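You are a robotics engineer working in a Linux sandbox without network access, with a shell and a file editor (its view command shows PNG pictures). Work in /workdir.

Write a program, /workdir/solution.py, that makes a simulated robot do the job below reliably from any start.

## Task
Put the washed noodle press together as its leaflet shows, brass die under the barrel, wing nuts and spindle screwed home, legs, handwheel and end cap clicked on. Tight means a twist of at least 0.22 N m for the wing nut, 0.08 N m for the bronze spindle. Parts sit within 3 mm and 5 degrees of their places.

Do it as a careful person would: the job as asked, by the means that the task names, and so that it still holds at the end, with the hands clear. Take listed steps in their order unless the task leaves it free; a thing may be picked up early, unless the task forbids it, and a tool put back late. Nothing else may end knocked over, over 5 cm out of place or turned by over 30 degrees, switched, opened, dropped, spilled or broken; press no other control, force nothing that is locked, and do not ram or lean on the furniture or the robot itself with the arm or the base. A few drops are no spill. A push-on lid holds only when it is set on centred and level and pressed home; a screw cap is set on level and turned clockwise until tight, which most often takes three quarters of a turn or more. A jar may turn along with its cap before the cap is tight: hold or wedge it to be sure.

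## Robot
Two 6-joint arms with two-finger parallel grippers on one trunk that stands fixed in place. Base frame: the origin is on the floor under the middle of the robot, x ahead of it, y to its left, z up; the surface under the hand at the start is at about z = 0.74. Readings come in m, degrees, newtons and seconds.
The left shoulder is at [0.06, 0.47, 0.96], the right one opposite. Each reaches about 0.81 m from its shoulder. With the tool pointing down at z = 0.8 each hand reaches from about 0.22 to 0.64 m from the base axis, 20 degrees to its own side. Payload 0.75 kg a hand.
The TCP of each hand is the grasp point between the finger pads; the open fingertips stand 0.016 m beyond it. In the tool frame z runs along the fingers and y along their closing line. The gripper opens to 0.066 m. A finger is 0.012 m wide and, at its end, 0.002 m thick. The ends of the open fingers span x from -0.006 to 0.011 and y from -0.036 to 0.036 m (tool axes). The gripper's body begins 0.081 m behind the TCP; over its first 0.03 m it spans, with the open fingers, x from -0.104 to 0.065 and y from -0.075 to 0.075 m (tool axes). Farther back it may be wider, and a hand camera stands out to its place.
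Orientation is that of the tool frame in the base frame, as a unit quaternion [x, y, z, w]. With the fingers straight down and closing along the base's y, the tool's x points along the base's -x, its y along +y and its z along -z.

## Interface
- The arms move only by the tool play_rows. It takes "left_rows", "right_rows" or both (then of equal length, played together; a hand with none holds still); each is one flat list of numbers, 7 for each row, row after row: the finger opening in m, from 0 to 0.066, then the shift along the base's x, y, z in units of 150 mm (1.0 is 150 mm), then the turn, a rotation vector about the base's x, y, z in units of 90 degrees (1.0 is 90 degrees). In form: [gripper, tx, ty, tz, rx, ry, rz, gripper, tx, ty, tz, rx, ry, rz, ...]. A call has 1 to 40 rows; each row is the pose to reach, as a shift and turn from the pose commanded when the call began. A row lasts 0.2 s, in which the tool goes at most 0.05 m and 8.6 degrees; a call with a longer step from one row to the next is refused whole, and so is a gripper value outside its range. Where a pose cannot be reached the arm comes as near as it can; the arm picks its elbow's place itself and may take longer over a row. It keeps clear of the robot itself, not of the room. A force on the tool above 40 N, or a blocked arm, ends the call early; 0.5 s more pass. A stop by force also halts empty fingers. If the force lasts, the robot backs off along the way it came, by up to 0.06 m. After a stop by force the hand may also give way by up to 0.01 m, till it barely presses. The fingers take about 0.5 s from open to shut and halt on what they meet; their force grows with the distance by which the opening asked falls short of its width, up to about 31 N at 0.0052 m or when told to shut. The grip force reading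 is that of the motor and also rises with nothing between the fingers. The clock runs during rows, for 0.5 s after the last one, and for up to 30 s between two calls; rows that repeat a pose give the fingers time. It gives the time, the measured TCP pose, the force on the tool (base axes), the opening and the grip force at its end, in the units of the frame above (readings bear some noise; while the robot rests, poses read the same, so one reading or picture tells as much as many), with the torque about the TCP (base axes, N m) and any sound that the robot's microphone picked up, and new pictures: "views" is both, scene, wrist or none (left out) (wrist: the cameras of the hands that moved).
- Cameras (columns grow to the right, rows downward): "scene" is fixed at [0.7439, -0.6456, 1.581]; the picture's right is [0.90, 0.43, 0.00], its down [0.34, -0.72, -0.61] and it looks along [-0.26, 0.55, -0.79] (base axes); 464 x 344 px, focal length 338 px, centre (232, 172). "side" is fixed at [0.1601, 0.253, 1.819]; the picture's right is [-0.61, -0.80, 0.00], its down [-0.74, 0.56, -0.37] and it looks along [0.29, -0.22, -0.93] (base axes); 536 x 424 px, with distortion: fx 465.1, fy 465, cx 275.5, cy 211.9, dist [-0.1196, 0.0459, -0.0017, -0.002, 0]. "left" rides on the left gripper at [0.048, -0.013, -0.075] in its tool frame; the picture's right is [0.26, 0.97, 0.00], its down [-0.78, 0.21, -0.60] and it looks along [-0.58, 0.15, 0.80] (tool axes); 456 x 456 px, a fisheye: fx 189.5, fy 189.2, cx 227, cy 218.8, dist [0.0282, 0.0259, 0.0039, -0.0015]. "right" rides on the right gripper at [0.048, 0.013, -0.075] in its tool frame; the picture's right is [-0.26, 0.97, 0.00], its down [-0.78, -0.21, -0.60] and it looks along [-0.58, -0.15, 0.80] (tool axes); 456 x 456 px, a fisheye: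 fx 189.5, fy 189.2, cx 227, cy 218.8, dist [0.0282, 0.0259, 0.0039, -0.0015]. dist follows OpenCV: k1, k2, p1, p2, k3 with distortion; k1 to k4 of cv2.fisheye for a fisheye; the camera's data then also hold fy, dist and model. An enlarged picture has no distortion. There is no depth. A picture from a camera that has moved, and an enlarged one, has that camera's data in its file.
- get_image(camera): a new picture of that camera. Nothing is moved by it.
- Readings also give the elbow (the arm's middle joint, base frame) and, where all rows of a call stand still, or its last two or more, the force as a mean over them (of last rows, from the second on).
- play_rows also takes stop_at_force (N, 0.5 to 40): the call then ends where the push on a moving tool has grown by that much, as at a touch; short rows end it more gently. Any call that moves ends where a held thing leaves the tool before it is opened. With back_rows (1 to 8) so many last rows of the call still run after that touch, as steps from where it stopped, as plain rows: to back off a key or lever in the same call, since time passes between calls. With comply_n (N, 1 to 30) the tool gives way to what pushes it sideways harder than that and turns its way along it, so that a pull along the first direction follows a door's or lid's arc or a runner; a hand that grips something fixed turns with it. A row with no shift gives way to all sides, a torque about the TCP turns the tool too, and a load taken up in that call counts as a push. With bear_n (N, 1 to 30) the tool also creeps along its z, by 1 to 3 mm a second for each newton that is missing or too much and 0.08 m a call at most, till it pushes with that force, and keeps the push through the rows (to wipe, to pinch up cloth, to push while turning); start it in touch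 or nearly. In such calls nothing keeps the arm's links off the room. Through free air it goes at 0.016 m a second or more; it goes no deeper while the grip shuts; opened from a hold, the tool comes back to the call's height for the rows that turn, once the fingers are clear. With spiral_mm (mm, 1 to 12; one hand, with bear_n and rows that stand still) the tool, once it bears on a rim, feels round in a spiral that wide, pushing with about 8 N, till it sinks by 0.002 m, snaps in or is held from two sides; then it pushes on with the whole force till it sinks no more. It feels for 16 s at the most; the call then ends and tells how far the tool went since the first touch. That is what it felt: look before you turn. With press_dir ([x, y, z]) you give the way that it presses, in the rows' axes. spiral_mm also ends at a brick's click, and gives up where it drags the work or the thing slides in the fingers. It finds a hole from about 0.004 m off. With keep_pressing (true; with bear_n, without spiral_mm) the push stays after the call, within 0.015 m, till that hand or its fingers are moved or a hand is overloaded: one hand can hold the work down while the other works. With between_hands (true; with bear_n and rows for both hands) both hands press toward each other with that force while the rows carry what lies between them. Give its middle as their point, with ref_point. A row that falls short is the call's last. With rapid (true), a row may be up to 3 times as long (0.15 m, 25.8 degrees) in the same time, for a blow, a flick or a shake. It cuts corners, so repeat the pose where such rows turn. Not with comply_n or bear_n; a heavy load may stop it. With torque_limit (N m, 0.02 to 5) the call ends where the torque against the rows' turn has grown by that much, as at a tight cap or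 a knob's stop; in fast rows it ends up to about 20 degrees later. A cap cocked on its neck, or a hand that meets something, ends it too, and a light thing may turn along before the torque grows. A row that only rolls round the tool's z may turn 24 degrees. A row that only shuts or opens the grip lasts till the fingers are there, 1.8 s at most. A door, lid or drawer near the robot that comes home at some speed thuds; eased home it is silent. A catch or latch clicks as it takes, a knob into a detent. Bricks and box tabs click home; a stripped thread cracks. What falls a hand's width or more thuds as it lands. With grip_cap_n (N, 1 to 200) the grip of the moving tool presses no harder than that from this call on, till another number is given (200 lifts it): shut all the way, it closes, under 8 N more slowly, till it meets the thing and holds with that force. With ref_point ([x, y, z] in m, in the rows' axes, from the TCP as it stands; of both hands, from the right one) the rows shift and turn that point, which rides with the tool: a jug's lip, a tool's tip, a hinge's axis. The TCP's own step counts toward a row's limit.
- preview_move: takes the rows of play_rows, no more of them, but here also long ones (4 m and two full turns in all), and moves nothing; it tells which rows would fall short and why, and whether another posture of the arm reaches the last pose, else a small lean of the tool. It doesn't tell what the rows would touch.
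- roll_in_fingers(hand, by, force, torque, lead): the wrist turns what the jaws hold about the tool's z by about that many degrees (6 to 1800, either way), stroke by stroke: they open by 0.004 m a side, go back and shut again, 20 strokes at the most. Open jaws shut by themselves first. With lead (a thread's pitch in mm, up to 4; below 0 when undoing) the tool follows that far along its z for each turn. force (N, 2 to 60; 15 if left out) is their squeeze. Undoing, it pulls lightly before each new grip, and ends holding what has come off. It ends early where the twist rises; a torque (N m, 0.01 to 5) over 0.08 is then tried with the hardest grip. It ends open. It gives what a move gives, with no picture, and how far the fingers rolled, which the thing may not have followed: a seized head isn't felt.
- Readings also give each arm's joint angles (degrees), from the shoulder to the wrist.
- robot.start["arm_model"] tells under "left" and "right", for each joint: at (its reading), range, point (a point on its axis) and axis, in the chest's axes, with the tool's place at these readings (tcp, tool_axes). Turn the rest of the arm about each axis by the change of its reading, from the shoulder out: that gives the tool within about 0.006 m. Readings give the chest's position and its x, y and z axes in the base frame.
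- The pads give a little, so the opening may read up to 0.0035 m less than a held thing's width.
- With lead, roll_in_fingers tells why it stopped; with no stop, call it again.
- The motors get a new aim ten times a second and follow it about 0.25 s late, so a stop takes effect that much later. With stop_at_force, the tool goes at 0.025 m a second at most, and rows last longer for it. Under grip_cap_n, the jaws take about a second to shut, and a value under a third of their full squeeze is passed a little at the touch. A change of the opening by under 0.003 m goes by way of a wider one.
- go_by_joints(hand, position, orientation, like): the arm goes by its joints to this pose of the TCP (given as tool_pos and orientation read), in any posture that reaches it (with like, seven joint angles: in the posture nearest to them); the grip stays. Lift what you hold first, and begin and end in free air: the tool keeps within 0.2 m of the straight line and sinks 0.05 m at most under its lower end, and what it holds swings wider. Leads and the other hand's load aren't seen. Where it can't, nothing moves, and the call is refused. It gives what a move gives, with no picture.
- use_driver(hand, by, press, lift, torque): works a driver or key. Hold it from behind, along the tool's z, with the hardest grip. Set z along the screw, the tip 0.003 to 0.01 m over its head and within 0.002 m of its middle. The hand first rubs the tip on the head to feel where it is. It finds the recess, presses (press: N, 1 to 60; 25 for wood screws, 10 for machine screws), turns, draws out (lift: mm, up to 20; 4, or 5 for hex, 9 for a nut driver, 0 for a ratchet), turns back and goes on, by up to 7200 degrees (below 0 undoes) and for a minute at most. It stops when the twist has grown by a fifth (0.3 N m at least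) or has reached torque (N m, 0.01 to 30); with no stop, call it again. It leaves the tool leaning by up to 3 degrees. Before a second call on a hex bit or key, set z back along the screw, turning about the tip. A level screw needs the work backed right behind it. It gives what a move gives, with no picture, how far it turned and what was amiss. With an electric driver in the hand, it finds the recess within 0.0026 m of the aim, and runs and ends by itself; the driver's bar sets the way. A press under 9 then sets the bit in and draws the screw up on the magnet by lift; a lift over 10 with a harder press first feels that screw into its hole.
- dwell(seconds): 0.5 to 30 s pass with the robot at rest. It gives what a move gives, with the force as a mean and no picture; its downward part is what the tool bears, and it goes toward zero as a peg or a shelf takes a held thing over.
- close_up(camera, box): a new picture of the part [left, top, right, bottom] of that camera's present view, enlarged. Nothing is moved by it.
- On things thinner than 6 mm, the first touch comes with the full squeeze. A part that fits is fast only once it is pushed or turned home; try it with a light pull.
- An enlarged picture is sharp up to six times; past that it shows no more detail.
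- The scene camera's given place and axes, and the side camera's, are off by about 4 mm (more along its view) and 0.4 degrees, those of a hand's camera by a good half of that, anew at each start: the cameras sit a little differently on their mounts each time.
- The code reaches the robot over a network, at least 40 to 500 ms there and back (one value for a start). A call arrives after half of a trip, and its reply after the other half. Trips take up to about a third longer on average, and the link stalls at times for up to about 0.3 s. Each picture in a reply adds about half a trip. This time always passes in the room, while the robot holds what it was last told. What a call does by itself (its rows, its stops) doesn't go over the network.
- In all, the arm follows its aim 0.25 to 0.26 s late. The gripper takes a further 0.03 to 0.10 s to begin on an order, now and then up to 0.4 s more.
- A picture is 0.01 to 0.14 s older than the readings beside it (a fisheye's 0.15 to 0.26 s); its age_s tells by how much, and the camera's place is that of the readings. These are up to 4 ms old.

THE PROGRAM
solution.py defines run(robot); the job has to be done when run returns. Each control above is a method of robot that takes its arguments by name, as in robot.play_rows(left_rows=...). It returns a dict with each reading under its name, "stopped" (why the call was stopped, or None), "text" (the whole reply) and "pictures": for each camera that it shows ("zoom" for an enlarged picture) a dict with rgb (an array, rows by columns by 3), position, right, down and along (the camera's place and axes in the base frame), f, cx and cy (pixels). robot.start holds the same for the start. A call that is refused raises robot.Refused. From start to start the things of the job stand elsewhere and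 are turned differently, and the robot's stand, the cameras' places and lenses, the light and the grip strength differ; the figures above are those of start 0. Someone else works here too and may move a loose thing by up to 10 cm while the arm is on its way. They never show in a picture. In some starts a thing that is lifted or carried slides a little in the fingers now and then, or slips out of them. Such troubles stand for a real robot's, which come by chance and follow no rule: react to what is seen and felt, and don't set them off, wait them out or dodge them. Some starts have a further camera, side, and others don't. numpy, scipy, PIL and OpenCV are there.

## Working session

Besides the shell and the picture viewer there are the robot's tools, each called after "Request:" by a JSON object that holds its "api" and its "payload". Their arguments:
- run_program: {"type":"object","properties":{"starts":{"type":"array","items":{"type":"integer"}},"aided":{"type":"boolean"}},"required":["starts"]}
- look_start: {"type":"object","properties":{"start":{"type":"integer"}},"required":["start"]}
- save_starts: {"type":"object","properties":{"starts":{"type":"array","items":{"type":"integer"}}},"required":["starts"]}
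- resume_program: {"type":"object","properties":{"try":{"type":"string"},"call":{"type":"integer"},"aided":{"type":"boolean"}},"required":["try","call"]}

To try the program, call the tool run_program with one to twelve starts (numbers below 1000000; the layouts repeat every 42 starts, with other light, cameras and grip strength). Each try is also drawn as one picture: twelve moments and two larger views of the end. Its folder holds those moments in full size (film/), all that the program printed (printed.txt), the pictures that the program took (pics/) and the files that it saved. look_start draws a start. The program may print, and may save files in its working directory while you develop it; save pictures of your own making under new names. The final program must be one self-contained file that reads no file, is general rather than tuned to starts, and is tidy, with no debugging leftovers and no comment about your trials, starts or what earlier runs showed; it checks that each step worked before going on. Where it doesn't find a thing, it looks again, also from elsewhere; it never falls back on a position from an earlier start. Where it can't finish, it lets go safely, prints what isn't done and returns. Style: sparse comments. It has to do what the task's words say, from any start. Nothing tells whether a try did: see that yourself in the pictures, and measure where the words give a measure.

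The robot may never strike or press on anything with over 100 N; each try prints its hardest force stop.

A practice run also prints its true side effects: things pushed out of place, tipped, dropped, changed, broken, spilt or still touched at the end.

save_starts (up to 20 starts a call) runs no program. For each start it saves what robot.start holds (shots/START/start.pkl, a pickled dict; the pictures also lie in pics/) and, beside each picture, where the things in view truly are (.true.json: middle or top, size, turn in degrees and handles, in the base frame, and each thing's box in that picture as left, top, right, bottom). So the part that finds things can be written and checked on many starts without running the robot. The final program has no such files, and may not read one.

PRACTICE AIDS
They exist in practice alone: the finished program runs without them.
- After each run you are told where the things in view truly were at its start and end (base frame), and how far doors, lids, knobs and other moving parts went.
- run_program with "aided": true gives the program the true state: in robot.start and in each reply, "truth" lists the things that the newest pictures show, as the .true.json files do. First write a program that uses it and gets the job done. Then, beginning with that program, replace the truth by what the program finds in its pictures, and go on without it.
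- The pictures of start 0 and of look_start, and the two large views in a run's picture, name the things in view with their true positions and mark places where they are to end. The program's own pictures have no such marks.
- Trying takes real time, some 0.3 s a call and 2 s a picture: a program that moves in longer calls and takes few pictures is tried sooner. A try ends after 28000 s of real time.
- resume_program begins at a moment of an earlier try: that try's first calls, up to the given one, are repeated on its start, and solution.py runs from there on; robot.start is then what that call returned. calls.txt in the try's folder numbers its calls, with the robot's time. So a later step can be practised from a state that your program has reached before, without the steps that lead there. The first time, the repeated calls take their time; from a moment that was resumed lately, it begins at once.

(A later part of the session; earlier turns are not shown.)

```bash
cd /workdir; ls; wc -l src/*.py; cat src/i_job.py
```

```text
bak
dev
pics
runs
shots
solution.py
src
start0
   265 src/a_geom.py
   187 src/b_parts.py
   231 src/c_vision.py
   329 src/d_arm.py
   229 src/e_search.py
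   485 src/f_plan.py
   629 src/g_work.py
   192 src/h_screw.py
   172 src/i_job.py
  2719 total


# ---------------------------------------------------------------- the job

class Job(Screwing):
    """The leaflet's steps."""

    def __init__(self, robot):
        super().__init__(robot)
        self.todo, self.shut_in = [], []

    def seats(self):
        def at(x, y, z):
            return self.base.pose @ frame(np.array([x, y + AXIS_Y, z]) * MM)

        def far_first(poses):
            return sorted(poses, key=lambda T: -min(norm(T[:3, 3] - arm.shoulder) for arm in self.arms))

        return [
            *(Seat("leg", T, [16], "base", click=True) for T in far_first(at(x, y, 16) for x, y in PEGS)),
            Seat("dish", at(0, 0, 16), [4], "base"),
            Seat("table", at(0, 0, 76), [11], "base", force=6),
            Seat("seal", at(0, 0, 84), [10], "table"),
            Seat("brass die", at(0, 0, 84), [10], "table"),
            Seat("barrel", at(0, 0, 89), [5], "table", clear=13),
            Seat("piston", at(0, 0, 102), [57], "barrel"),
            Seat("lid", at(0, 0, 152), [26, 7], "piston"),
            Seat("yoke", at(0, 0, 184), [26], "table"),
            *(Seat("wing nut", T, [4.5], "table", any_way_round=True) for T in far_first(at(x, 0, 205.5) for x in (-POST_X, POST_X))),
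            Seat("spindle", at(0, 0, 197.3), [], "yoke", clear=1),
            Seat("handwheel", at(0, 0, 230), [29], "spindle", click=True),
            Seat("end cap", at(0, 0, 247), [12], "spindle", click=True),
            Seat("black die", at(-RING_X, RING_Y - AXIS_Y, 16), [5], "base"),
            Seat("white die", at(RING_X, RING_Y - AXIS_Y, 16), [5], "base"),
        ]

    def look_ahead(self):
        """Notes the parts that the growing press will shut in, and brings forward a die whose ring it will."""
        built, used = [], []
        for seat in list(self.todo):
            placed = Thing(KINDS[seat.name], seat.pose)
            thing = next((t for t in self.loose(seat.name) if t not in used), None)
            if thing and len(built) > 5:
                with self.scene.changed(gone=used):
                    free = ease(self.scene, self.arms, thing)
                with self.scene.changed(built, used):
                    if ease(self.scene, self.arms, thing) > free + 25:
                        self.shut_in.append((thing, list(built)))
                    if seat.host == "base" and not np.isfinite(ease(self.scene, self.arms, placed)):
                        print(f"The press will bar the way to the ring of the {seat.name}, so that die goes in first.")
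                        self.todo.remove(seat)
                        self.todo.insert(0, seat)
            built.append(placed)
            used.append(thing)
        DEV.note("shut in", [t.name for t, _ in self.shut_in], [s.name for s in self.todo[:3]])  # dev

    def move_aside(self, thing, rests):
        """Moves a part to the first of these places on the bench that it gets to in one go; tells whether it did."""
        for seat in (Seat(thing.name, T) for T in rests):
            plan = plan_move(self.scene, self.arms, thing, seat)
            if plan.cost < 35 and not plan.resting:
                seat.meant = thing
                self.complete(seat)
                return True
        return False

    def make_way(self):
        """Moves parts that would get shut in to where they can be taken later."""
        for thing, built in list(self.shut_in):
            if thing.fitted or not np.isfinite(ease(self.scene, self.arms, thing)):
                continue
            with self.scene.changed(built, [thing]):
                rests = sorted(((ease(self.scene, self.arms, Thing(thing.kind, T)), T) for T in rests_for(self.scene, thing)), key=lambda r: r[0])
            if self.move_aside(thing, [T for cost, T in rests[:6] if np.isfinite(cost)]):
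                self.shut_in.remove((thing, built))

    def unblock(self, seat):
        """Moves aside the loose parts that keep the hands from a seat or from its part; tells whether it did."""
        def works(gone, added=()):
            with self.scene.changed(added, gone):
                return np.isfinite(plan_move(self.scene, self.arms, thing, seat).cost)

        def apart(other):
            return min(norm((other.pose - T)[:2, 3]) for T in (thing.pose, seat.pose))

        moved = False
        for thing in self.loose(seat.name):
            bars = [t for t in self.scene.things if t.name in PINCHES and not t.fitted and t is not thing and apart(t) < 0.24]
            if not bars or not works(bars):
                continue
            for other in sorted(bars, key=apart, reverse=True):
                if len(bars) > 1 and works([t for t in bars if t is not other]):
                    bars.remove(other)
            for other in bars:
                with self.scene.changed(gone=[other]):
                    rests = [Thing(other.kind, T) for T in rests_for(self.scene, other)]
                moved |= self.move_aside(other, (t.pose for t in sorted(rests, key=apart, reverse=True) if works(bars, [t])))
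            if moved:
                break
        return moved

    def complete(self, seat):
        """Works at a seat until its part is in place; after a setback it goes on from how things then stand."""
        upset, stuck, patience, self.scene.daring = False, 0, 16, 0.0
        while patience > 0:
            patience -= 1
            try:
                if upset:
                    upset = False
                    self.regain()
                    if stuck == 2 and seat.host and not (self.carry or self.lost or seat.part):
                        stuck = 0 if self.unblock(seat) else 3
                if not seat.part:
                    self.advance(seat)
                if seat.part and seat.host and seat.name in THREADS:
                    self.screw_home(seat)
                if seat.part:
                    return
            except (Setback, np.linalg.LinAlgError) as trouble:
                print(f"{seat.name}: {trouble}")
                DEV.trouble(trouble)  # dev
                upset, patience = True, patience - 4 * isinstance(trouble, Missing)
                if isinstance(trouble, Stuck):
                    stuck += 1
                    self.scene.daring = min(self.scene.daring + 1.5 * MM, 3 * MM)
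        raise Setback(f"the {seat.name} could not be put in place")

    def assemble(self):
        self.survey()
        self.todo = self.seats()
        self.look_ahead()
        self.work()

    def work(self):
        while self.todo:
            DEV.step(self)  # dev
            if self.scene.named("table") == self.loose("table"):
                self.make_way()
            self.complete(self.todo[0])
            self.todo.pop(0)

    def stand_down(self):
        """Sets down what is still held and takes both hands away."""
        for _ in range(3):
            try:
                if self.todo:
                    self.regain()
                if self.carry:
                    self.carry.tries = 2
                    self.set_down(Seat(self.carry.thing.name, self.carry.goal))
                for arm in self.arms:
                    self.park(arm)
                return
            except Setback as trouble:
                print(f"while standing down: {trouble}")
                self.scene.daring = 3 * MM
        if self.carry:
            arm = self.carry.arm
            with contextlib.suppress(Setback):
                arm.line(shifted(arm.read, UP * (BENCH - (arm.read @ arm.held.pose)[2, 3])), learn=False, stop_at_force=15)
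            with contextlib.suppress(Setback):
                self.let_go(self.carry)


def run(robot):
    job = Job(robot)
    try:
        job.assemble()
        print("The press is assembled.")
    except Setback as trouble:
        print(f"Stopped: {trouble}. Not done: {', '.join(seat.name for seat in job.todo) or 'everything'}.")
    job.stand_down()
```

```bash
cd /workdir; cat src/g_work.py
```

```text
# ---------------------------------------------------------------- looking

SURE, PASSABLE = 0.7, 0.6
TOURS = (((0.4, 0.36), (0.62, 0.3), (0.42, 0.1), (0.42, -0.1), (0.62, -0.28), (0.4, -0.34)), ((0.5, -0.4), (0.5, -0.15), (0.5, 0.15), (0.5, 0.43)))


def root(cov):
    return np.linalg.cholesky(cov + np.diag([0.1 * MM] * 3 + [0.02 * DEG] * 3) ** 2)


def moved_pivot(spread, old, new):
    """Errors given as shift and turn about one point, as they look about another."""
    return np.vstack([spread[:3] - skews(new - old) @ spread[3:], spread[3:]])


def aligned(T, like, period):
    """T turned about its own axis, by what leaves it looking the same, to be nearest to like."""
    turn = yaw_of(inv(T) @ like)
    return spin(T, turn - wrap(turn, period) if period else turn)


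def upright(T):
    return flat(*T[:3, 3], yaw_of(T))


class Workplace:
    """The two arms, the cameras and what is known of the bench."""

    def __init__(self, robot):
        self.link, self.scene = Link(robot), Scene()
        self.arms = [Arm(self.link, hand) for hand in HANDS]
        self.fixed = {name: View(picture) for name, picture in robot.start["pictures"].items() if name not in HANDS}
        self.parks = {arm.hand: self.best_park(arm) for arm in self.arms}
        self.active, self.base, self.carry, self.lost = list(self.arms), None, None, None

    # ---- moving

    def best_park(self, arm):
        side = 1 if arm.hand == "left" else -1
        P = grid(np.arange(0.28, 0.72, 0.02), np.arange(-0.44, 0.5, 0.02), BENCH + 0.02).reshape(-1, 3)

        def hides(T):
            bodies = arm_bodies(arm.shoulder, arm.joints(T))
            return sum((2 if name == "scene" else 1) * (view.hidden(P, bodies) & view.inside(view.project(P))).sum() for name, view in self.fixed.items())

        parks = [frame(arm.shoulder + [0.24 * np.cos(a), 0.24 * np.sin(a), 0.1], tool_turn(a, 0)) for a in side * DEG * np.array([-20, 10, 55, -50, -80])]
        return min(parks, key=hides)

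    def travel(self, arm, goal):
        for other in self.active:
            if other is not arm:
                self.park(other)
        self.active = [arm]
        arm.follow(route(self.scene, arm, goal), learn=False)

    def park(self, arm):
        if arm in self.active:
            arm.follow(route(self.scene, arm, arm.true_of(self.parks[arm.hand])), learn=False)
            self.active = [a for a in self.active if a is not arm]

    # ---- finding

    def tiles(self, name):
        """Enlarged pictures of the whole bench from a fixed camera."""
        lens = self.fixed[name]
        P = np.concatenate([grid(np.linspace(*WORK_AREA[:, 0], 20), np.linspace(*WORK_AREA[:, 1], 40), z) for z in (BENCH, BENCH + 0.06)])
        uv = lens.project(P.reshape(-1, 3))
        uv = uv[lens.inside(uv, 0)]
        size, views = lens.size / 2.6, []
        if len(uv) < 50:
            return views
        low, high = uv.min(0), np.maximum(uv.max(0), uv.min(0) + size)
        counts = np.ceil((high - low) / (size - 6)).astype(int)
        for corner in itertools.product(*(np.linspace(low[k], high[k] - size[k], counts[k]) for k in (0, 1))):
            box = np.r_[corner, corner + size]
            if np.all((uv > box[:2]) & (uv < box[2:]), 1).sum() > 12:
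                box = np.clip(box, 0, np.tile(lens.size, 2)).astype(int).tolist()
                views.append(View(self.link.call("close_up", camera=name, box=box)["pictures"]["zoom"]))
        for view in views:
            view.pose = lens.pose @ inv(lens.given) @ view.given
            view.blockers = [b for arm in self.arms for b in arm_bodies(arm.shoulder, arm.angles)]
        return views

    def fixed_views(self):
        for arm in self.arms:
            self.park(arm)
        return {name: views for name in self.fixed for views in [self.tiles(name)] if views}

    def find_base(self, groups):
        fits = []
        for views in groups.values():
            for score, T in search([Sheet(views)], KINDS["base"])[:1]:
                fit = fit_body(views, SHAPES["base"], T, spread_of([4, 4, 0], [0, 0, 2]))
                DEV.note("base", score, fit.quality, fit.count)  # dev
                if score > PASSABLE and fit.quality > 0.45:
                    fits.append(fit)
        if not fits:
            return False
        best = max(fits, key=lambda f: f.quality * f.count).pose
        agreeing = [gap(best, f.pose) for f in fits if abs(gap(best, f.pose)[5]) < 3 * DEG]
        self.base = Thing(KINDS["base"], nudged(best, np.mean(agreeing, 0)))
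        self.base.fitted = True
        for name in groups.keys() & self.fixed.keys():
            views = groups[name]
            before = views[0].pose.copy()
            fit = fit_camera(views, [self.base.body], before, spread_of(6, 0.45))
            self.fixed[name].pose = fit.pose @ inv(before) @ self.fixed[name].pose
        return True

    def claim(self, sheets, thing):
        self.scene.things.append(thing)
        for sheet in sheets:
            sheet.cover(*thing.body)

    def find_all(self, groups, least):
        """Searches the pictures for every part; tells the names of those not found."""
        sheets, missing = [Sheet(views) for views in groups], []
        self.scene.things = []
        self.claim(sheets, self.base)
        for kind in list(KINDS.values())[1:]:
            found = []
            for score, T in search(sheets, kind):
                if score > least and len(found) < kind.count and self.vacant(kind, T):
                    DEV.note("found", kind.name, score, T[:2, 3], yaw_of(T) / DEG, quiet=True)  # dev
                    found.append(Thing(kind, T))
                    self.claim(sheets, found[-1])
                    if kind.name == "seal":
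                        self.claim(sheets, Thing(None, flat(*T[:2, 3], BENCH), SHAPES["stand"]))
            missing += [kind.name] * (kind.count - len(found)) * (kind.name != "holder")
        self.scene.map_clutter(sheets)
        return missing

    def vacant(self, kind, T):
        P = apply(T, kind.inner)
        return all(t.shape.distance(apply(inv(t.pose), P)).min() > -1 * MM for t in self.scene.things)

    def locate(self, arm, views, tool, things):
        """The true pose of the hand, from known things in its pictures."""
        q = arm.angles
        spread = 1.3 * root(arm.misreading.predict(q)[1] + np.diag([0.6 * MM] * 3 + [0.2 * DEG] * 3) ** 2)
        rest = [(t.shape, t.pose, 2 * MM) for t in self.scene.things if t not in things]
        fit = fit_camera(views, [t.body for t in things], tool, spread, rest)
        DEV.note("locate", fit.quality, fit.count, gap(tool, fit.pose) / UNITS)  # dev
        if fit.quality < 0.4 or fit.count < 50:
            return None
        loose = 0.0 if all(t.fitted for t in things) else 1.5 * MM
        arm.misreading.add(q, gap(arm.read, fit.pose), fit.cov + np.diag([loose, loose, loose, 0, 0, 0]) ** 2)
        return fit.pose

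    def overlook(self, arm, centre, height, tilt, swing=0.0, sharp=False):
        """Looks down on a part of the bench; gives the pictures once the hand's pose in them is known."""
        out = unit((centre - arm.shoulder) * [1, 1, 0])
        T = frame(centre * [1, 1, 0] + UP * (BENCH + height), tool_turn(np.arctan2(out[1], out[0]) + swing, tilt))
        while arm.margin(T) < 0.02 and norm(T[:3, 3] - arm.shoulder) > 0.3:
            T = shifted(T, -0.01 * out)
        while self.scene.room(arm, T, OPEN, close=False)[0] < 0.025 and T[2, 3] < BENCH + 0.36:
            T = shifted(T, 0.015 * UP - 0.008 * out)
        arm.opening = OPEN
        self.travel(arm, T)
        spots = [centre + rot(UP * a) @ out * 0.07 for a in (-2.2, 2.2)] if sharp else []
        views, tool = arm.views(*[(spot, 0.13) for spot in spots], whole=True)
        found = self.locate(arm, views, tool, self.scene.things) if self.base else tool
        DEV.show("overlook", views[-1:], [t.body for t in self.scene.things])  # dev
        return views if found is not None else None

    def tour(self, spots):
        looks = [self.overlook(self.arms[y < 0], np.array([x, y, BENCH]), 0.22, 0.0, sharp=True) for x, y in spots]
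        return [views for views in looks if views]

    def survey(self):
        """Finds the base and the parts, and learns how the arms misread their poses."""
        for arm in self.arms:
            arm.resync()
        groups = self.fixed_views()
        spots = [(0.44, 0.08), (0.44, -0.08), (0.4, 0.2)]
        while not self.find_base(groups):
            if not spots:
                raise Setback("the press base is not to be seen")
            groups["hand"] = self.tour([spots.pop(0)])[0]
        groups = list(groups.values())
        missing = self.find_all(groups, SURE)
        DEV.note("missing", missing)  # dev
        axis = self.base.pose[:3, 3]
        for arm in self.arms:
            side = 1 if arm.hand == "left" else -1
            for centre, height, tilt, swing in ((axis + [-0.08, side * 0.08, 0], 0.22, 12, 0), (axis + [-0.07, side * 0.07, 0], 0.18, 32, 25 * side),
                                                (np.array([0.42, side * 0.24, BENCH]), 0.2, 12, -25 * side)):
                with contextlib.suppress(Stuck):
                    self.overlook(arm, centre, height, tilt * DEG, swing * DEG)
        if missing:
            groups += self.tour(TOURS[0])
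            if self.find_all(groups, SURE):
                self.find_all(groups, PASSABLE)

    def nearest_arm(self, point):
        return min(self.arms, key=lambda arm: norm(arm.shoulder - point) - 0.1 * (arm in self.active))

    def inspect(self, arm, thing, pose):
        """Fits a thing's edges near a pose, in a fresh picture."""
        views, tool = arm.views((apply(pose, thing.shape.middle), thing.shape.radius + 0.03), whole=True)
        self.locate(arm, views, tool, [t for t in self.scene.things if t.fitted and t is not thing])
        fit = fit_body(views[:1], thing.shape, pose, spread_of([1.5, 1.5, 3], [4, 4, 4 * bool(thing.kind.period)]), self.scene.covers(thing))
        DEV.note("inspect", thing.name, fit.quality, fit.count, gap(pose, fit.pose) / UNITS)  # dev
        DEV.show("inspect", views[:1], [(thing.shape, fit.pose)])  # dev
        return fit

    def search_in(self, groups, thing, area, least):
        """Searches pictures for a thing that is not in the scene; tells whether it was found and put there."""
        sheets, kind = [Sheet(views) for views in groups if views], copy.copy(thing.kind)
        if thing.pose is not None:
            kind.rests = BENCH
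        for sheet, other in itertools.product(sheets, self.scene.things):
            sheet.cover(*other.body)
        for score, T in search(sheets, kind, area) if sheets else ():
            DEV.note("searched", kind.name, score, T[:2, 3], yaw_of(T) / DEG)  # dev
            refuted = sum(norm(T[:3, 3] - place) < 8 * MM for place in thing.refuted)
            clutter = thing.pose is not None and self.scene.lookup(self.scene.apart, T[:3, 3]) == 0
            if score > (SURE if clutter else least) and refuted < 2 + (score > SURE) and self.vacant(kind, T):
                thing.faintest = kind.faintest - 0.06 * (refuted > 0)
                thing.pose, thing.fitted = T, False
                self.scene.add_found(thing)
                return True
        return False

    def search_near(self, thing):
        centre = thing.pose[:3, 3]
        views = self.overlook(self.nearest_arm(centre), centre, 0.2, 0.0, sharp=True)
        area = np.clip(centre[:2] + [[-0.15], [0.15]], *(WORK_AREA + [[-0.04], [0.06]]))
        return self.search_in([views], thing, area, SURE)

    def search_widely(self, thing):
        if self.search_in(self.fixed_views().values(), thing, WORK_AREA, SURE):
            return True
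        return any(self.search_in(self.tour(spots), thing, WORK_AREA, PASSABLE) for spots in TOURS)

    def lose(self, thing):
        """Notes that a thing has to be looked for, beginning where it was last."""
        if self.carry and self.carry.thing is thing:
            arm = self.carry.arm
            thing.pose = arm.true_of(arm.read) @ thing.pose
            self.carry, arm.held, arm.load = None, None, 0.0
        else:
            self.scene.things.remove(thing)
        self.lost = thing


# ---------------------------------------------------------------- handling

class Handling(Workplace):
    """Takes things, and sets them down or into their seats."""

    def sight(self, arm, thing, doubt):
        """Measures where a thing stands from the hand; gives the hand's true pose."""
        centre = apply(thing.pose, thing.shape.middle)
        views, tool = arm.views((centre, thing.shape.radius + 0.022))
        own = spread_of([doubt, doubt, 0.3], [0, 0, doubt * 0.03 / thing.kind.size * bool(thing.kind.period)])
        hand = moved_pivot(1.2 * root(arm.misreading.predict(arm.angles)[1]), tool[:3, 3], centre)
        fit = fit_body(views, thing.shape, thing.pose, root(own @ own.T + hand @ hand.T), self.scene.covers(thing), most=70)
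        DEV.note("sight", thing.name, fit.quality, fit.count, gap(thing.pose, fit.pose) / UNITS)  # dev
        DEV.show("sight", views, [(thing.shape, fit.pose)])  # dev
        if fit.quality < thing.faintest:
            thing.refuted.append(thing.pose[:3, 3])
            self.lose(thing)
            raise Setback("it is not where it was")
        pose = flat(*fit.pose[:2, 3], thing.pose[2, 3], yaw_of(fit.pose))
        true = pose @ inv(fit.pose) @ tool
        cov = moved_pivot(root(fit.cov + own @ own.T + np.diag([2 * MM, 2 * MM, 0.3 * MM, 0, 0, 3 * DEG]) ** 2), centre, tool[:3, 3])
        arm.misreading.add(arm.angles, gap(arm.read, true), cov @ cov.T)
        thing.pose = pose
        return true

    def steer(self, arm, tool, aim):
        """The read pose that brings the hand from its true pose now, tool, to aim."""
        return arm.read_of(nudged(aim, gap(tool, arm.true_of(arm.read))))

    def reach_for(self, plan):
        """Sets the open fingers at the grasp and closes them; gives the read pose that they were aimed at."""
        arm, grasp, thing = plan.arm, plan.grasp, plan.thing
        turn = yaw_of(inv(thing.pose) @ plan.source)
        away = standoff(self.scene, arm, plan.source @ grasp.pose, grasp.opening, thing)[0]
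        arm.opening = grasp.opening
        self.travel(arm, shifted(plan.source @ grasp.pose, away))
        tool = self.sight(arm, thing, 4)
        aim = spin(thing.pose, turn) @ grasp.pose
        arm.line(self.steer(arm, tool, shifted(aim, 0.85 * away)), self.steer(arm, tool, shifted(aim, 3 * MM * UP)))
        tool = self.sight(arm, thing, 1)
        aim = self.steer(arm, tool, spin(thing.pose, turn) @ grasp.pose)
        for _ in range(3):
            arm.line(aim)
            DEV.note("at grasp", gap(aim, arm.read) / UNITS)  # dev
            if norm(gap(aim, arm.read)[:3]) < 2 * MM:
                break
        if grasp.force:
            arm.grip(min(grasp.opening, grasp.width + 5 * MM), 0.0, force=grasp.force)
< truncated lines 295-347 >
...res how the held thing lies in the hand; tells whether it was seen. Hanging free, it may have slid down."""
        self.check_hold()
        held, covers = arm.held, self.scene.covers()
        turn = np.kron(np.eye(2), tool[:3, :3])

        def fit_from(T, doubt):
            spread = turn @ spread_of([doubt, 0.4 * doubt, doubt], [0.5 * doubt, 1.5 * doubt, 0.5 * doubt])
            spread = moved_pivot(spread, tool[:3, 3], apply(T, held.shape.middle))
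            if held.kind.period:
                spread = np.c_[spread, np.r_[0, 0, 0, T[:3, 2]] * doubt * (0.7 if held.kind.large else 3) * DEG]
            return fit_body(views, held.shape, T, spread, covers, most=50)

        def pinched(T):
            pads = (apply(inv(T) @ tool, PAD + [0, side * arm.width / 2, 0]) for side in (-1, 1))
            return all(held.shape.distance(P).min() < 3 * MM for P in pads)

        T = tool @ held.pose
        fit = fit_from(T, doubt)
        blurred = fit.quality < max(0.52, held.quality - 0.12)
        if blurred and free:
            first = tool @ self.carry.taken
            starts = [nudged(first, np.r_[-slide * first[:3, 2], pitch * DEG * tool[:3, 1]], tool[:3, 3])
                      for slide in np.arange(0, 0.036, 7 * MM) for pitch in (0, -9, 9)]
            others = [fit_from(start, 2.5) for start in starts if pinched(start)]
            others = [f for f in others if pinched(f.pose) and f.count > 0.6 * fit.count and f.quality > fit.quality + 0.07]
            DEV.note("sought", fit.quality, len(others))  # dev
            fit = max(others, key=lambda f: f.quality * np.sqrt(f.count), default=fit)
        pose = inv(tool) @ (fit.pose if held.kind.period else aligned(fit.pose, T, 0))
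        DEV.note("feel", fit.quality, fit.count, gap(held.pose, pose) / UNITS)  # dev
        DEV.show("feel", views, [(held.shape, fit.pose)])  # dev
        if fit.quality < held.faintest - 0.04 or not free and (blurred or fit.count < 25):
            return False
        held.pose, held.quality = pose, fit.quality
        return True

    def measure(self, arm, seat, doubt, free):
        """The hand's true pose by the seat, with the held thing and the seat measured in the same pictures."""
        held = arm.held
        centre = (apply(arm.true_of(arm.read) @ held.pose, held.shape.middle) + seat.pose[:3, 3] + UP * seat.clear) / 2
        views, tool = arm.views((centre, held.shape.radius + 0.03), whole=True)
        if not self.feel(arm, views[:1], tool, doubt, free) and free and seat.host:
            raise Setback("it is not to be made out in the fingers")
        for view in views:
            view.blockers.append((held.shape, tool @ held.pose, 1 * MM))
        located = self.locate(arm, views, tool, [t for t in self.scene.things if t.fitted or not seat.host])
        true = tool if located is None else located
        if seat.host:
            host, loose = self.scene.named(seat.host)[0], 4 if located is None else 1
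            fit = fit_body(views[:1], host.shape, host.pose, spread_of([0.6, 0.6, 0.3], 0) * loose, self.scene.covers(host))
            DEV.note("host", fit.quality, fit.count, gap(host.pose, fit.pose)[:3] / MM)  # dev
            if fit.quality > 0.4:
                true = shifted(true, host.pose[:3, 3] - fit.pose[:3, 3])
            elif located is None:
                raise Setback("the press is not to be made out from here")
        DEV.show("measure", views, [t.body for t in self.scene.things] + [(held.shape, true @ held.pose)])  # dev
        return true

    def seek(self, arm, over, widest):
        """Bears lightly on a rim and feels round the read pose over in a spiral; tells whether the held thing sank."""
        level = arm.read[2, 3]
        over = shifted(over, (level - over[2, 3] - 0.5 * MM) * UP)
        radii = np.sqrt(np.arange(0.6 ** 2, widest ** 2, 0.27))
        spiral = np.c_[np.cos(6 * radii), np.sin(6 * radii), 0 * radii] * radii[:, None] * MM
        for stretch in np.array_split(spiral, len(spiral) // 5 + 1):
            arm.follow([arm.joints(shifted(over, d)) for d in stretch], learn=False, force=-4 * UP)
            DEV.note("seek", norm(stretch[-1]) / MM, gap(over, arm.read) / UNITS, arm.reading("ft_force"))  # dev
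            if arm.read[2, 3] < level - 1.3 * MM:
                return True
        return False

    def rock(self, arm, angle):
        """Bears lightly and turns the held thing to and fro."""
        here, centre = arm.read, (arm.true_of(arm.read) @ arm.held.pose)[:3, 3]
        turns = angle * np.sin(np.arange(1, 13) * np.pi / 6)
        arm.follow([arm.joints(nudged(here, np.r_[-0.5 * MM * UP, a * UP], centre)) for a in turns], learn=False, force=-4 * UP)

    def lower(self, arm, seated, entries):
        """Lowers the hand to a read pose through openings at these heights; tells how far it stays above."""
        def sink(stop):
            arm.line(shifted(seated, stop * UP), pace=3 * MM, learn=False)
            DEV.note("lowered", stop / MM, gap(seated, arm.read) / UNITS)  # dev
            return arm.read[2, 3] - seated[2, 3]

        for entry in entries:
            stop = max(entry - 6 * MM, -1.5 * MM)
            left = sink(stop)
            if left > entry - min(2.5 * MM, 0.4 * entry):
                if self.seek(arm, seated, 4.3 if entry > 6 * MM else 2.2):
                    seated = shifted(seated, (arm.read - seated)[:3, 3] * [1, 1, 0])
                elif entry > 6 * MM:
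                    return left
            if arm.held.kind.large and entry > 0.015:
                for angle in (1, 2, 3):
                    left = sink(entry - 11 * MM)
                    if left > entry - 8 * MM:
                        self.rock(arm, angle * DEG)
                    else:
                        break
                else:
                    return left
        left = sink(-1.5 * MM)
        if left > 4.5 * MM:
            self.rock(arm, 1 * DEG)
            left = sink(-3 * MM)
        return left

    def clicked(self, since):
        """Whether the last that was heard of a catch, after so many sounds, is that it took."""
        return [s for s in self.link.sounds[since:] if s in ("snap", "pop")][-1:] == ["snap"]

    def press(self, arm, since, most):
        """Presses down, harder by steps until a catch takes, and eases off slowly."""
        q, force = arm.angles, 0.0
        for level in (6, 11, 17, 24):
            if self.clicked(since) or level > most:
                break
            arm.push(q, [-UP * f for f in np.linspace(force, level, 5)[1:]])
            q, force = arm.angles, level
            DEV.note("pressed", force, arm.reading("ft_force"))  # dev
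        if force:
            arm.push(q, [-UP * f for f in np.linspace(force, 1.5, int(force / 2) + 2)[1:]])

    def workable(self, plan, seat):
        """Whether the hand has reach and room at the goal, with the thing as it lies in the fingers."""
        tools = np.array([shifted(plan.goal, h * UP) @ inv(plan.thing.pose) for h in (0, seat.rise)])
        return plan.arm.margin(tools).min() + self.scene.daring > 0 and self.scene.room(plan.arm, tools[0], plan.grasp.release)[0] > -2.5 * MM

    def hover(self, plan, seat):
        """Lines the held thing up just above a seat; gives the read pose that will seat it."""
        arm, held, goal = plan.arm, plan.thing, plan.goal
        start = shifted(goal, (seat.rise + 5 * MM) * UP) @ inv(held.pose)
        heavy = arm.overload(arm.true_joints(start), held) > 0
        if heavy:
            start = shifted(start, 8 * MM * (UP + unit(arm.shoulder - start[:3, 3])))
        arrived = heavy and norm(gap(arm.true_of(arm.read) @ held.pose, goal)[:2]) < 0.015
        if not arrived:
            self.travel(arm, start)
        for k in range(5):
            tool = self.measure(arm, seat, 0.7 if k else 1.5, not arrived)
            if not self.workable(plan, seat):
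                raise Setback("it has slid in the fingers")
            aim, miss = goal @ inv(held.pose), gap(tool @ held.pose, goal)
            DEV.note("hover", miss / UNITS, arm.overload(arm.angles, held))  # dev
            highest = -miss[2] if heavy else np.inf
            if k == 4 or k and norm(miss[:2]) < 2 * MM and norm(miss[3:]) < 2 * DEG:
                break
            arm.line(self.steer(arm, tool, shifted(aim, min(seat.rise, highest) * UP)))
        seated = self.steer(arm, tool, aim)
        for k in range(3):
            arm.line(shifted(seated, UP * min(seat.clear + (4 - k) * MM, highest)))
            DEV.note("above", gap(seated, arm.read) / UNITS)  # dev
            if norm(gap(seated, arm.read)[:2]) < 0.6 * MM:
                break
        return seated

    def put(self, plan, seat):
        """Brings the held thing into a seat, and makes sure of that while it is still held."""
        arm, since = plan.arm, len(self.link.sounds)
        left = self.lower(arm, self.hover(plan, seat), seat.entries)
        if seat.force and left < 0.012:
            self.press(arm, since, seat.force)
        DEV.note("inside", left / MM, self.clicked(since))  # dev
        if seat.click and not self.clicked(since):
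            raise Setback("it did not click")
        if seat.host and not seat.click:
            tool = self.measure(arm, seat, 1.0, False)
            miss = gap(plan.goal, tool @ arm.held.pose)
            DEV.note("seen at", miss / UNITS)  # dev
            if miss[2] > np.clip(min(seat.entries, default=0) - 2 * MM, 2.8 * MM, 7.5 * MM) or norm(miss[:2]) > 3.5 * MM:
                raise Setback("it did not go in")

    def let_go(self, plan):
        arm, thing = plan.arm, plan.thing
        self.carry, arm.held, arm.load, thing.pose = None, None, 0.0, plan.goal
        self.scene.things.append(thing)
        arm.grip(plan.grasp.release)
        self.withdraw(arm, thing)

    def withdraw(self, arm, thing):
        away = standoff(self.scene, arm, arm.true_of(arm.read), arm.opening, thing)[0]
        arm.line(shifted(arm.read, away), learn=False)

    def regain(self):
        """Gets the working hand clear after a setback, and finds out whether it still has its load."""
        self.link.call("dwell", seconds=0.8)
        with contextlib.suppress(Setback):
            self.check_hold()
        for arm in self.active:
            if arm.held:
                if not arm.overtaxed:
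                    arm.line(shifted(arm.read, free_height(self.scene, arm, np.arange(0, 0.081, 0.005)) * UP), pace=3 * MM, learn=False)
                continue
            if arm.opening < 2 * MM:
                arm.grip(min(arm.width + 0.014, OPEN))
            with self.scene.changed([self.lost] if self.lost and self.lost.pose[2, 3] < BENCH + 0.015 else []):
                if self.scene.room(arm, arm.true_of(arm.read), arm.opening, close=False)[0] < 0.01:
                    self.withdraw(arm, self.lost)

    def look_at(self, thing, pose):
        """Goes where the hand's camera has a free view of a pose, and fits the thing there."""
        arm = self.nearest_arm(pose[:3, 3])
        out = unit((pose[:3, 3] - arm.shoulder) * [1, 1, 0])
        self.overlook(arm, pose[:3, 3] - 0.05 * out, pose[2, 3] - BENCH + thing.shape.high[2] + 0.06, 25 * DEG)
        return self.inspect(arm, thing, pose)

    def strayed(self, thing):
        """Whether a thing that is not seen in its seat turns up on the bench."""
        self.scene.things.remove(thing)
        try:
            return self.search_near(thing) or self.search_in(self.fixed_views().values(), thing, WORK_AREA, SURE)
        finally:
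            if thing not in self.scene.things:
                self.scene.things.append(thing)

    def confirm(self, arm, seat, thing):
        """Looks whether a thing that was let go sits in its seat."""
        def astray(fit):
            off = gap(thing.pose, fit.pose)
            return norm(off[:2]) > 3.5 * MM or abs(off[2]) > 3.5 * MM or norm(off[3:5]) > 7 * DEG

        fit = self.inspect(arm, thing, thing.pose)
        if fit.quality < thing.faintest or astray(fit):
            fit = self.look_at(thing, thing.pose)
        if fit.quality < thing.faintest - 0.05 and self.strayed(thing):
            raise Setback("it has fallen out of its seat")
        if fit.quality > thing.faintest and astray(fit) and not seat.click:
            thing.pose = upright(fit.pose)
            raise Setback("it sits askew")

    def refind(self, seat):
        """Looks for the lost part, also in its seat."""
        thing = self.lost or Thing(KINDS[seat.name], None)
        if thing.pose is None or not self.search_near(thing):
            for pose in () if thing.pose is None else (thing.pose, aligned(seat.pose, thing.pose, seat.period)):
                if norm(pose[:2, 3] - thing.pose[:2, 3]) < 0.03 and lean_of(pose) < 0.1 * DEG:
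                    fit = self.look_at(thing, pose)
                    if fit.quality > thing.faintest + 0.08:
                        thing.pose = flat(*fit.pose[:2, 3], pose[2, 3], yaw_of(fit.pose))
                        self.scene.things.append(thing)
                        break
            else:
                if not self.search_widely(thing):
                    raise Missing("it is not to be found")
        self.lost = None

    def loose(self, name):
        return [t for t in self.scene.named(name) if not t.fitted]

    def advance(self, seat):
        """Moves a part once: into its seat, or to a better place on the bench."""
        if self.lost or not (self.carry or self.loose(seat.name)):
            self.refind(seat)
        if not self.carry:
            plan = cheapest(plan_move(self.scene, self.arms, thing, seat) for thing in ([seat.meant] if seat.meant else self.loose(seat.name)))
            if not np.isfinite(plan.cost):
                raise Stuck("no hand can take it to its place")
            DEV.note("PLAN", seat.name, plan.arm.hand, plan.cost, "drag" if plan.dragging else "rest" if plan.resting else "seat", "tilt", 180 - lean_of(plan.grasp.pose) / DEG, plan.source[:2, 3], plan.goal[:2, 3])  # dev
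            if plan.dragging:
                return self.drag(plan)
            self.take(plan)
        plan, since = self.carry, len(self.link.sounds)
        self.set_down(seat)
        if plan.resting:
            return None
        if seat.host:
            if seat.click and not self.clicked(since):
                raise Setback("its catch has come open")
            self.confirm(plan.arm, seat, plan.thing)
        plan.thing.fitted, seat.part = bool(seat.host), plan.thing
        return None

    def set_down(self, seat):
        plan = self.carry

        def place():
            return Seat(seat.name, plan.goal) if plan.resting else seat

        if plan.tries > 1 and not plan.arm.overtaxed or not self.workable(plan, place()):
            replan(self.scene, plan, seat)
            DEV.note("REPLAN", plan.resting, plan.goal[:2, 3])  # dev
        plan.tries += 1
        self.put(plan, place())
        self.let_go(plan)
```

```bash
cd /workdir; sed -n 292,350p src/g_work.py; cat src/h_screw.py
```

```text
                break
        if grasp.force:
            arm.grip(min(grasp.opening, grasp.width + 5 * MM), 0.0, force=grasp.force)
            plan.gripped = arm.width
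            DEV.note("width", arm.width / MM, arm.reading("gripper_force"))  # dev
            if not max(grasp.width - 4.5 * MM, 1 * MM) < arm.width < grasp.width + 3 * MM:
                arm.grip(grasp.opening)
                self.withdraw(arm, thing)
                self.lose(thing)
                raise Setback("the fingers missed it")
        return aim

    def drag(self, plan):
        arm, thing, tool = plan.arm, plan.thing, plan.source @ plan.grasp.pose
        aim = self.reach_for(plan)
        pull = gap(tool, plan.goal @ plan.grasp.pose)
        try:
            bearing = -UP * 7 * (not plan.grasp.force)
            arm.push(arm.angles, [bearing * k / 4 for k in range(1, 5)])
            DEV.note("bearing", gap(aim, arm.read) / UNITS, arm.reading("ft_force"))  # dev
            arm.line(nudged(arm.read, pull), pace=4 * MM, learn=False, force=bearing)
            DEV.note("pulled", gap(nudged(aim, pull), arm.read) / UNITS, arm.reading("ft_force"))  # dev
            thing.pose = nudged(thing.pose, pull, tool[:3, 3])
            arm.grip(plan.grasp.opening)
            self.withdraw(arm, thing)
        finally:
            self.lose(thing)

    def take(self, plan):
        arm, grasp, thing = plan.arm, plan.grasp, plan.thing
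        aim = self.reach_for(plan)
        miss, closing, stood = plan.source[:3, :3].T @ gap(aim, arm.read)[:3], grasp.pose[:3, 1], thing.pose
        plan.taken = inv(shifted(grasp.pose, miss - closing * (miss @ closing)))
        thing.pose, thing.quality, thing.refuted = plan.taken, 0.0, []
        self.scene.things.remove(thing)
        arm.held, self.carry = thing, plan
        with contextlib.suppress(Stopped):
            arm.lift(free_height(self.scene, arm, np.arange(0.03, 0.081, 0.005)))
        DEV.note("load", arm.load, arm.overload(arm.angles, thing), (arm.read - aim)[2, 3] / MM)  # dev
        self.check_hold()
        if arm.read[2, 3] < aim[2, 3] + 0.012 and arm.overload(arm.angles, thing) > -1:
            arm.strength -= 0.5
            arm.line(aim, learn=False)
            plan.goal = stood
            self.let_go(plan)
            raise Setback("it is too heavy to be lifted so far out")
        views, tool = arm.views((apply(arm.true_of(arm.read) @ thing.pose, thing.shape.middle), thing.shape.radius + 0.02))
        self.feel(arm, views, tool, 2.0, True)

    def check_hold(self):
        if self.carry and self.carry.arm.width < 0.5 * self.carry.gripped:
            self.lose(self.carry.thing)
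            raise Setback("it has slipped out of the fingers")

    def feel(self, arm, views, tool, doubt, free):
        """Measures how the held thing lies in the hand; tells whether it was seen. Hanging free, it may have slid down."""
        self.check_hold()
        held, covers = arm.held, self.scene.covers()
        turn = np.kron(np.eye(2), tool[:3, :3])


# ---------------------------------------------------------------- screwing

TURN = 2 * np.pi
# How far a part goes down its thread, the height of the fingertips on it and their opening (mm).
THREADS = {"wing nut": (7.5, 5, 52), "spindle": (15.3, 33, 46)}


class Unseen(Setback):
    """A part is not seen on its thread."""


class Swing:
    """A hand's clockwise stroke about an upright axis: its tilt, and the azimuths from first down to last."""

    def __init__(self, arm, tilt, first, last):
        self.arm, self.tilt, self.first, self.last = arm, tilt, first, last
        self.now = (first + last) / 2

    @property
    def span(self):
        return self.first - self.last


class Screw:
    """A part on its thread."""

    def __init__(self, seat):
        travel, self.tip, opening = THREADS[seat.name]
        self.thing, self.travel, self.opening = seat.part, travel * MM, opening * MM
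        self.home = shifted(seat.pose, -self.travel * UP)

    @property
    def height(self):
        return self.thing.pose[2, 3] - self.home[2, 3]

    def tool(self, tilt, azimuth, height=None):
        """The tool's pose on the part. Wings are tall enough to be taken at one level all the way down."""
        height = 0.0 if self.thing.kind.period else self.height if height is None else height
        return frame(self.home[:3, 3] + UP * height) @ pinch(self.tip, 10, tilt, azimuth)


def best_swing(scene, arms, screw):
    """The longest stroke that is within reach and has room, with no more tilt than is worth it."""
    swings = []
    for arm, tilt in itertools.product(arms, np.arange(0, 71, 2.5) * DEG):
        out = screw.home[:2, 3] - arm.shoulder[:2]
        azimuths = np.arctan2(out[1], out[0]) + np.arange(120, -121, -3) * DEG
        low, high = (np.array([screw.tool(tilt, a, height) for a in azimuths]) for height in (0.0, screw.travel))
        free = np.minimum(arm.margin(low), arm.margin(high)) + scene.daring > 7 * MM
        with scene.changed(gone=[screw.thing]):
            free[free] = scene.room(arm, low[free], screw.opening) > 6 * MM
        for good, run in itertools.groupby(range(len(free)), free.__getitem__):
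            run = list(run)
            if good and len(run) > 10:
                swings.append(Swing(arm, tilt, azimuths[run[0]], azimuths[run[-1]]))
    if not swings:
        raise Stuck("no hand can turn it")
    best = max(swings, key=lambda s: min(s.span, 170 * DEG) - 0.7 * s.tilt)
    spare = max(best.span - 150 * DEG, 0.15 * (best.span - 60 * DEG), 0) / 2
    return Swing(best.arm, best.tilt, best.first - spare, best.last + spare)


def stroke_ends(swing, wings, most):
    """The azimuths of a stroke that takes wings at this yaw by their tips or their hub, and leaves them so for the next."""
    def firm(lead):
        lead = np.abs(wrap(lead, np.pi))
        return (lead < 7 * DEG) | (lead > 58 * DEG)

    lead, steps = swing.first + np.pi / 2 - wings, np.arange(0, swing.span + 1e-6, 2 * DEG)
    skips = steps[firm(lead - steps) & (steps < swing.span - 28 * DEG)]
    skip = skips[0] if len(skips) else 0.0
    turns = steps[(steps <= min(swing.span - skip, most)) & (steps >= 28 * DEG)]
    turn = turns[firm(lead + turns)].max(initial=0) or turns[-1]
    return swing.first - skip, swing.first - skip - turn


class Screwing(Handling):
    """Turns parts with a leaning hand, which swings about the thread's axis."""

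    def watch(self, arm, screw, locate=True):
        """Measures the part's height on its thread and the yaw of its wings."""
        thing, winged = screw.thing, bool(screw.thing.kind.period)
        views, tool = arm.views((apply(thing.pose, thing.shape.middle), thing.shape.radius + 0.014), whole=locate)
        if locate:
            self.locate(arm, views, tool, [t for t in self.scene.things if t.fitted and t is not thing])
        rises = np.array([-1.5, 1.5] if winged else [-6, -3, 0, 3]) * MM
        yaws = np.arange(0, np.pi, 12 * DEG) if winged else [0.0]
        spread, covers = spread_of([0.8, 0.8, 1.5], [0, 0, 6 * winged]), self.scene.covers(thing)
        fits = [fit_body(views[:1], thing.shape, thing.pose @ flat(0, 0, z, yaw), spread, covers) for z in rises for yaw in yaws]
        fit = max(fits, key=lambda f: f.quality)
        DEV.note("watch", fit.quality, fit.count, (fit.pose - screw.home)[:3, 3] / MM, wrap(yaw_of(fit.pose), np.pi) / DEG)  # dev
        DEV.show("watch", views[:1], [(thing.shape, fit.pose)])  # dev
        if fit.quality < 0.28:
            raise Unseen("it is not to be seen on its thread")
        thing.pose = flat(*screw.home[:2, 3], max(fit.pose[2, 3], screw.home[2, 3]), yaw_of(fit.pose))

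    def swing_to(self, swing, screw, azimuth, **options):
        arm, count = swing.arm, int(abs(azimuth - swing.now) / (7.5 * DEG)) + 2
        path = [arm.joints(arm.read_of(screw.tool(swing.tilt, a))) for a in np.linspace(swing.now, azimuth, count)[1:]]
        try:
            arm.follow(path, learn=False, **options)
        finally:
            closing = arm.true_of(arm.read)[:3, 1]
            middle = (swing.now + azimuth) / 2
            swing.now = middle + wrap(np.arctan2(-closing[0], closing[1]) - middle)

    def straddle(self, swing, screw):
        """Sets the open fingers round the part, and learns where the hand truly is along the stroke."""
        arm, swing.now = swing.arm, (swing.first + swing.last) / 2
        aim = screw.tool(swing.tilt, swing.now)
        away = standoff(self.scene, arm, aim, screw.opening, screw.thing)[0]
        arm.opening = screw.opening
        self.travel(arm, shifted(aim, away))
        self.watch(arm, screw)
        aim = screw.tool(swing.tilt, swing.now)
        arm.line(arm.read_of(shifted(aim, 0.8 * away)), arm.read_of(shifted(aim, 3 * MM * UP)))
        self.watch(arm, screw)
        for azimuth in (swing.last, swing.first) if swing.span > 45 * DEG else ():
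            self.swing_to(swing, screw, azimuth)
            self.watch(arm, screw)

    def stroke(self, swing, screw, first, last, squeeze, push):
        """Takes hold, turns, lets go and swings back; tells how far the hand turned."""
        arm = swing.arm
        if abs(first - swing.now) > 1 * DEG:
            self.swing_to(swing, screw, first)
        try:
            arm.grip(0.0, force=squeeze)
            width, before = arm.width, arm.twist  # dev
            if arm.width > 0.012:
                self.swing_to(swing, screw, last, force=-push * UP)
            DEV.note("stroke", (first - swing.now) / DEG, "w", width / MM, arm.width / MM, "twist", before, arm.twist, gap(arm.read_of(screw.tool(swing.tilt, swing.now)), arm.read)[:3] / MM)  # dev
        except Stopped:
            pass
        turn = first - swing.now
        arm.grip(screw.opening)
        self.swing_to(swing, screw, swing.first)
        return turn

    def turn_nut(self, swing, screw):
        """Tight is when the nut stays behind in a stroke with the hardest grip, which carries well over 0.22 N m."""
        nut, turned, idle, near = screw.thing, 0.0, 0, False
        for count in range(120):
            wings, near = yaw_of(nut.pose), near or screw.height < 1.8 * MM
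            ends = stroke_ends(swing, wings, 64 * DEG if near else np.pi)
            turn = self.stroke(swing, screw, *ends, 200 if near else 20, 3.0 * (turned < TURN))
            self.watch(swing.arm, screw, count % 6 == 5)
            gain = wrap(wings - yaw_of(nut.pose) - turn / 2, np.pi) + turn / 2
            turned += gain
            DEV.note("gain", gain / DEG, turned / TURN, near)  # dev
            idle = idle + 1 if abs(gain) < 12 * DEG and turn > 27 * DEG else 0
            if idle > 1 and not near:
                idle, near = 0, True
            if idle > 1 and screw.height < 2.8 * MM:
                return True
            if idle > 5 or turned > 4 * TURN and screw.height > screw.travel - 0.5 * MM:
                break
        return False

    def turn_spindle(self, swing, screw):
        """Tight is when it sinks no more and the fingers slide on its knob, which takes well over 0.08 N m."""
        turned, idle = 0.0, 0
        while turned < 12 * TURN and idle < 5:
            height = screw.height
            for _ in range(int(TURN / swing.span / 2) + 1):
                turned += self.stroke(swing, screw, swing.first, swing.last, 15 + 4 * idle, 3.0 * (height > screw.travel - 2 * MM))
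            self.watch(swing.arm, screw)
            DEV.note("turned", turned / TURN, idle)  # dev
            idle = idle + 1 if screw.height > height - 0.7 * MM else 0
            if idle and height < 2 * MM:
                return True
        return False

    def screw_home(self, seat):
        screw = Screw(seat)
        swing = best_swing(self.scene, self.arms, screw)
        DEV.note("SWING", swing.arm.hand, swing.tilt / DEG, swing.span / DEG)  # dev
        try:
            self.straddle(swing, screw)
        except Unseen:
            self.regain()
            if self.strayed(screw.thing):
                seat.part = None
            raise
        tight = (self.turn_nut if screw.thing.kind.period else self.turn_spindle)(swing, screw)
        self.withdraw(swing.arm, screw.thing)
        if not tight:
            if screw.height > screw.travel - 1.5 * MM:
                screw.thing.fitted, seat.part = False, None
            raise Setback("it does not get tight")
```

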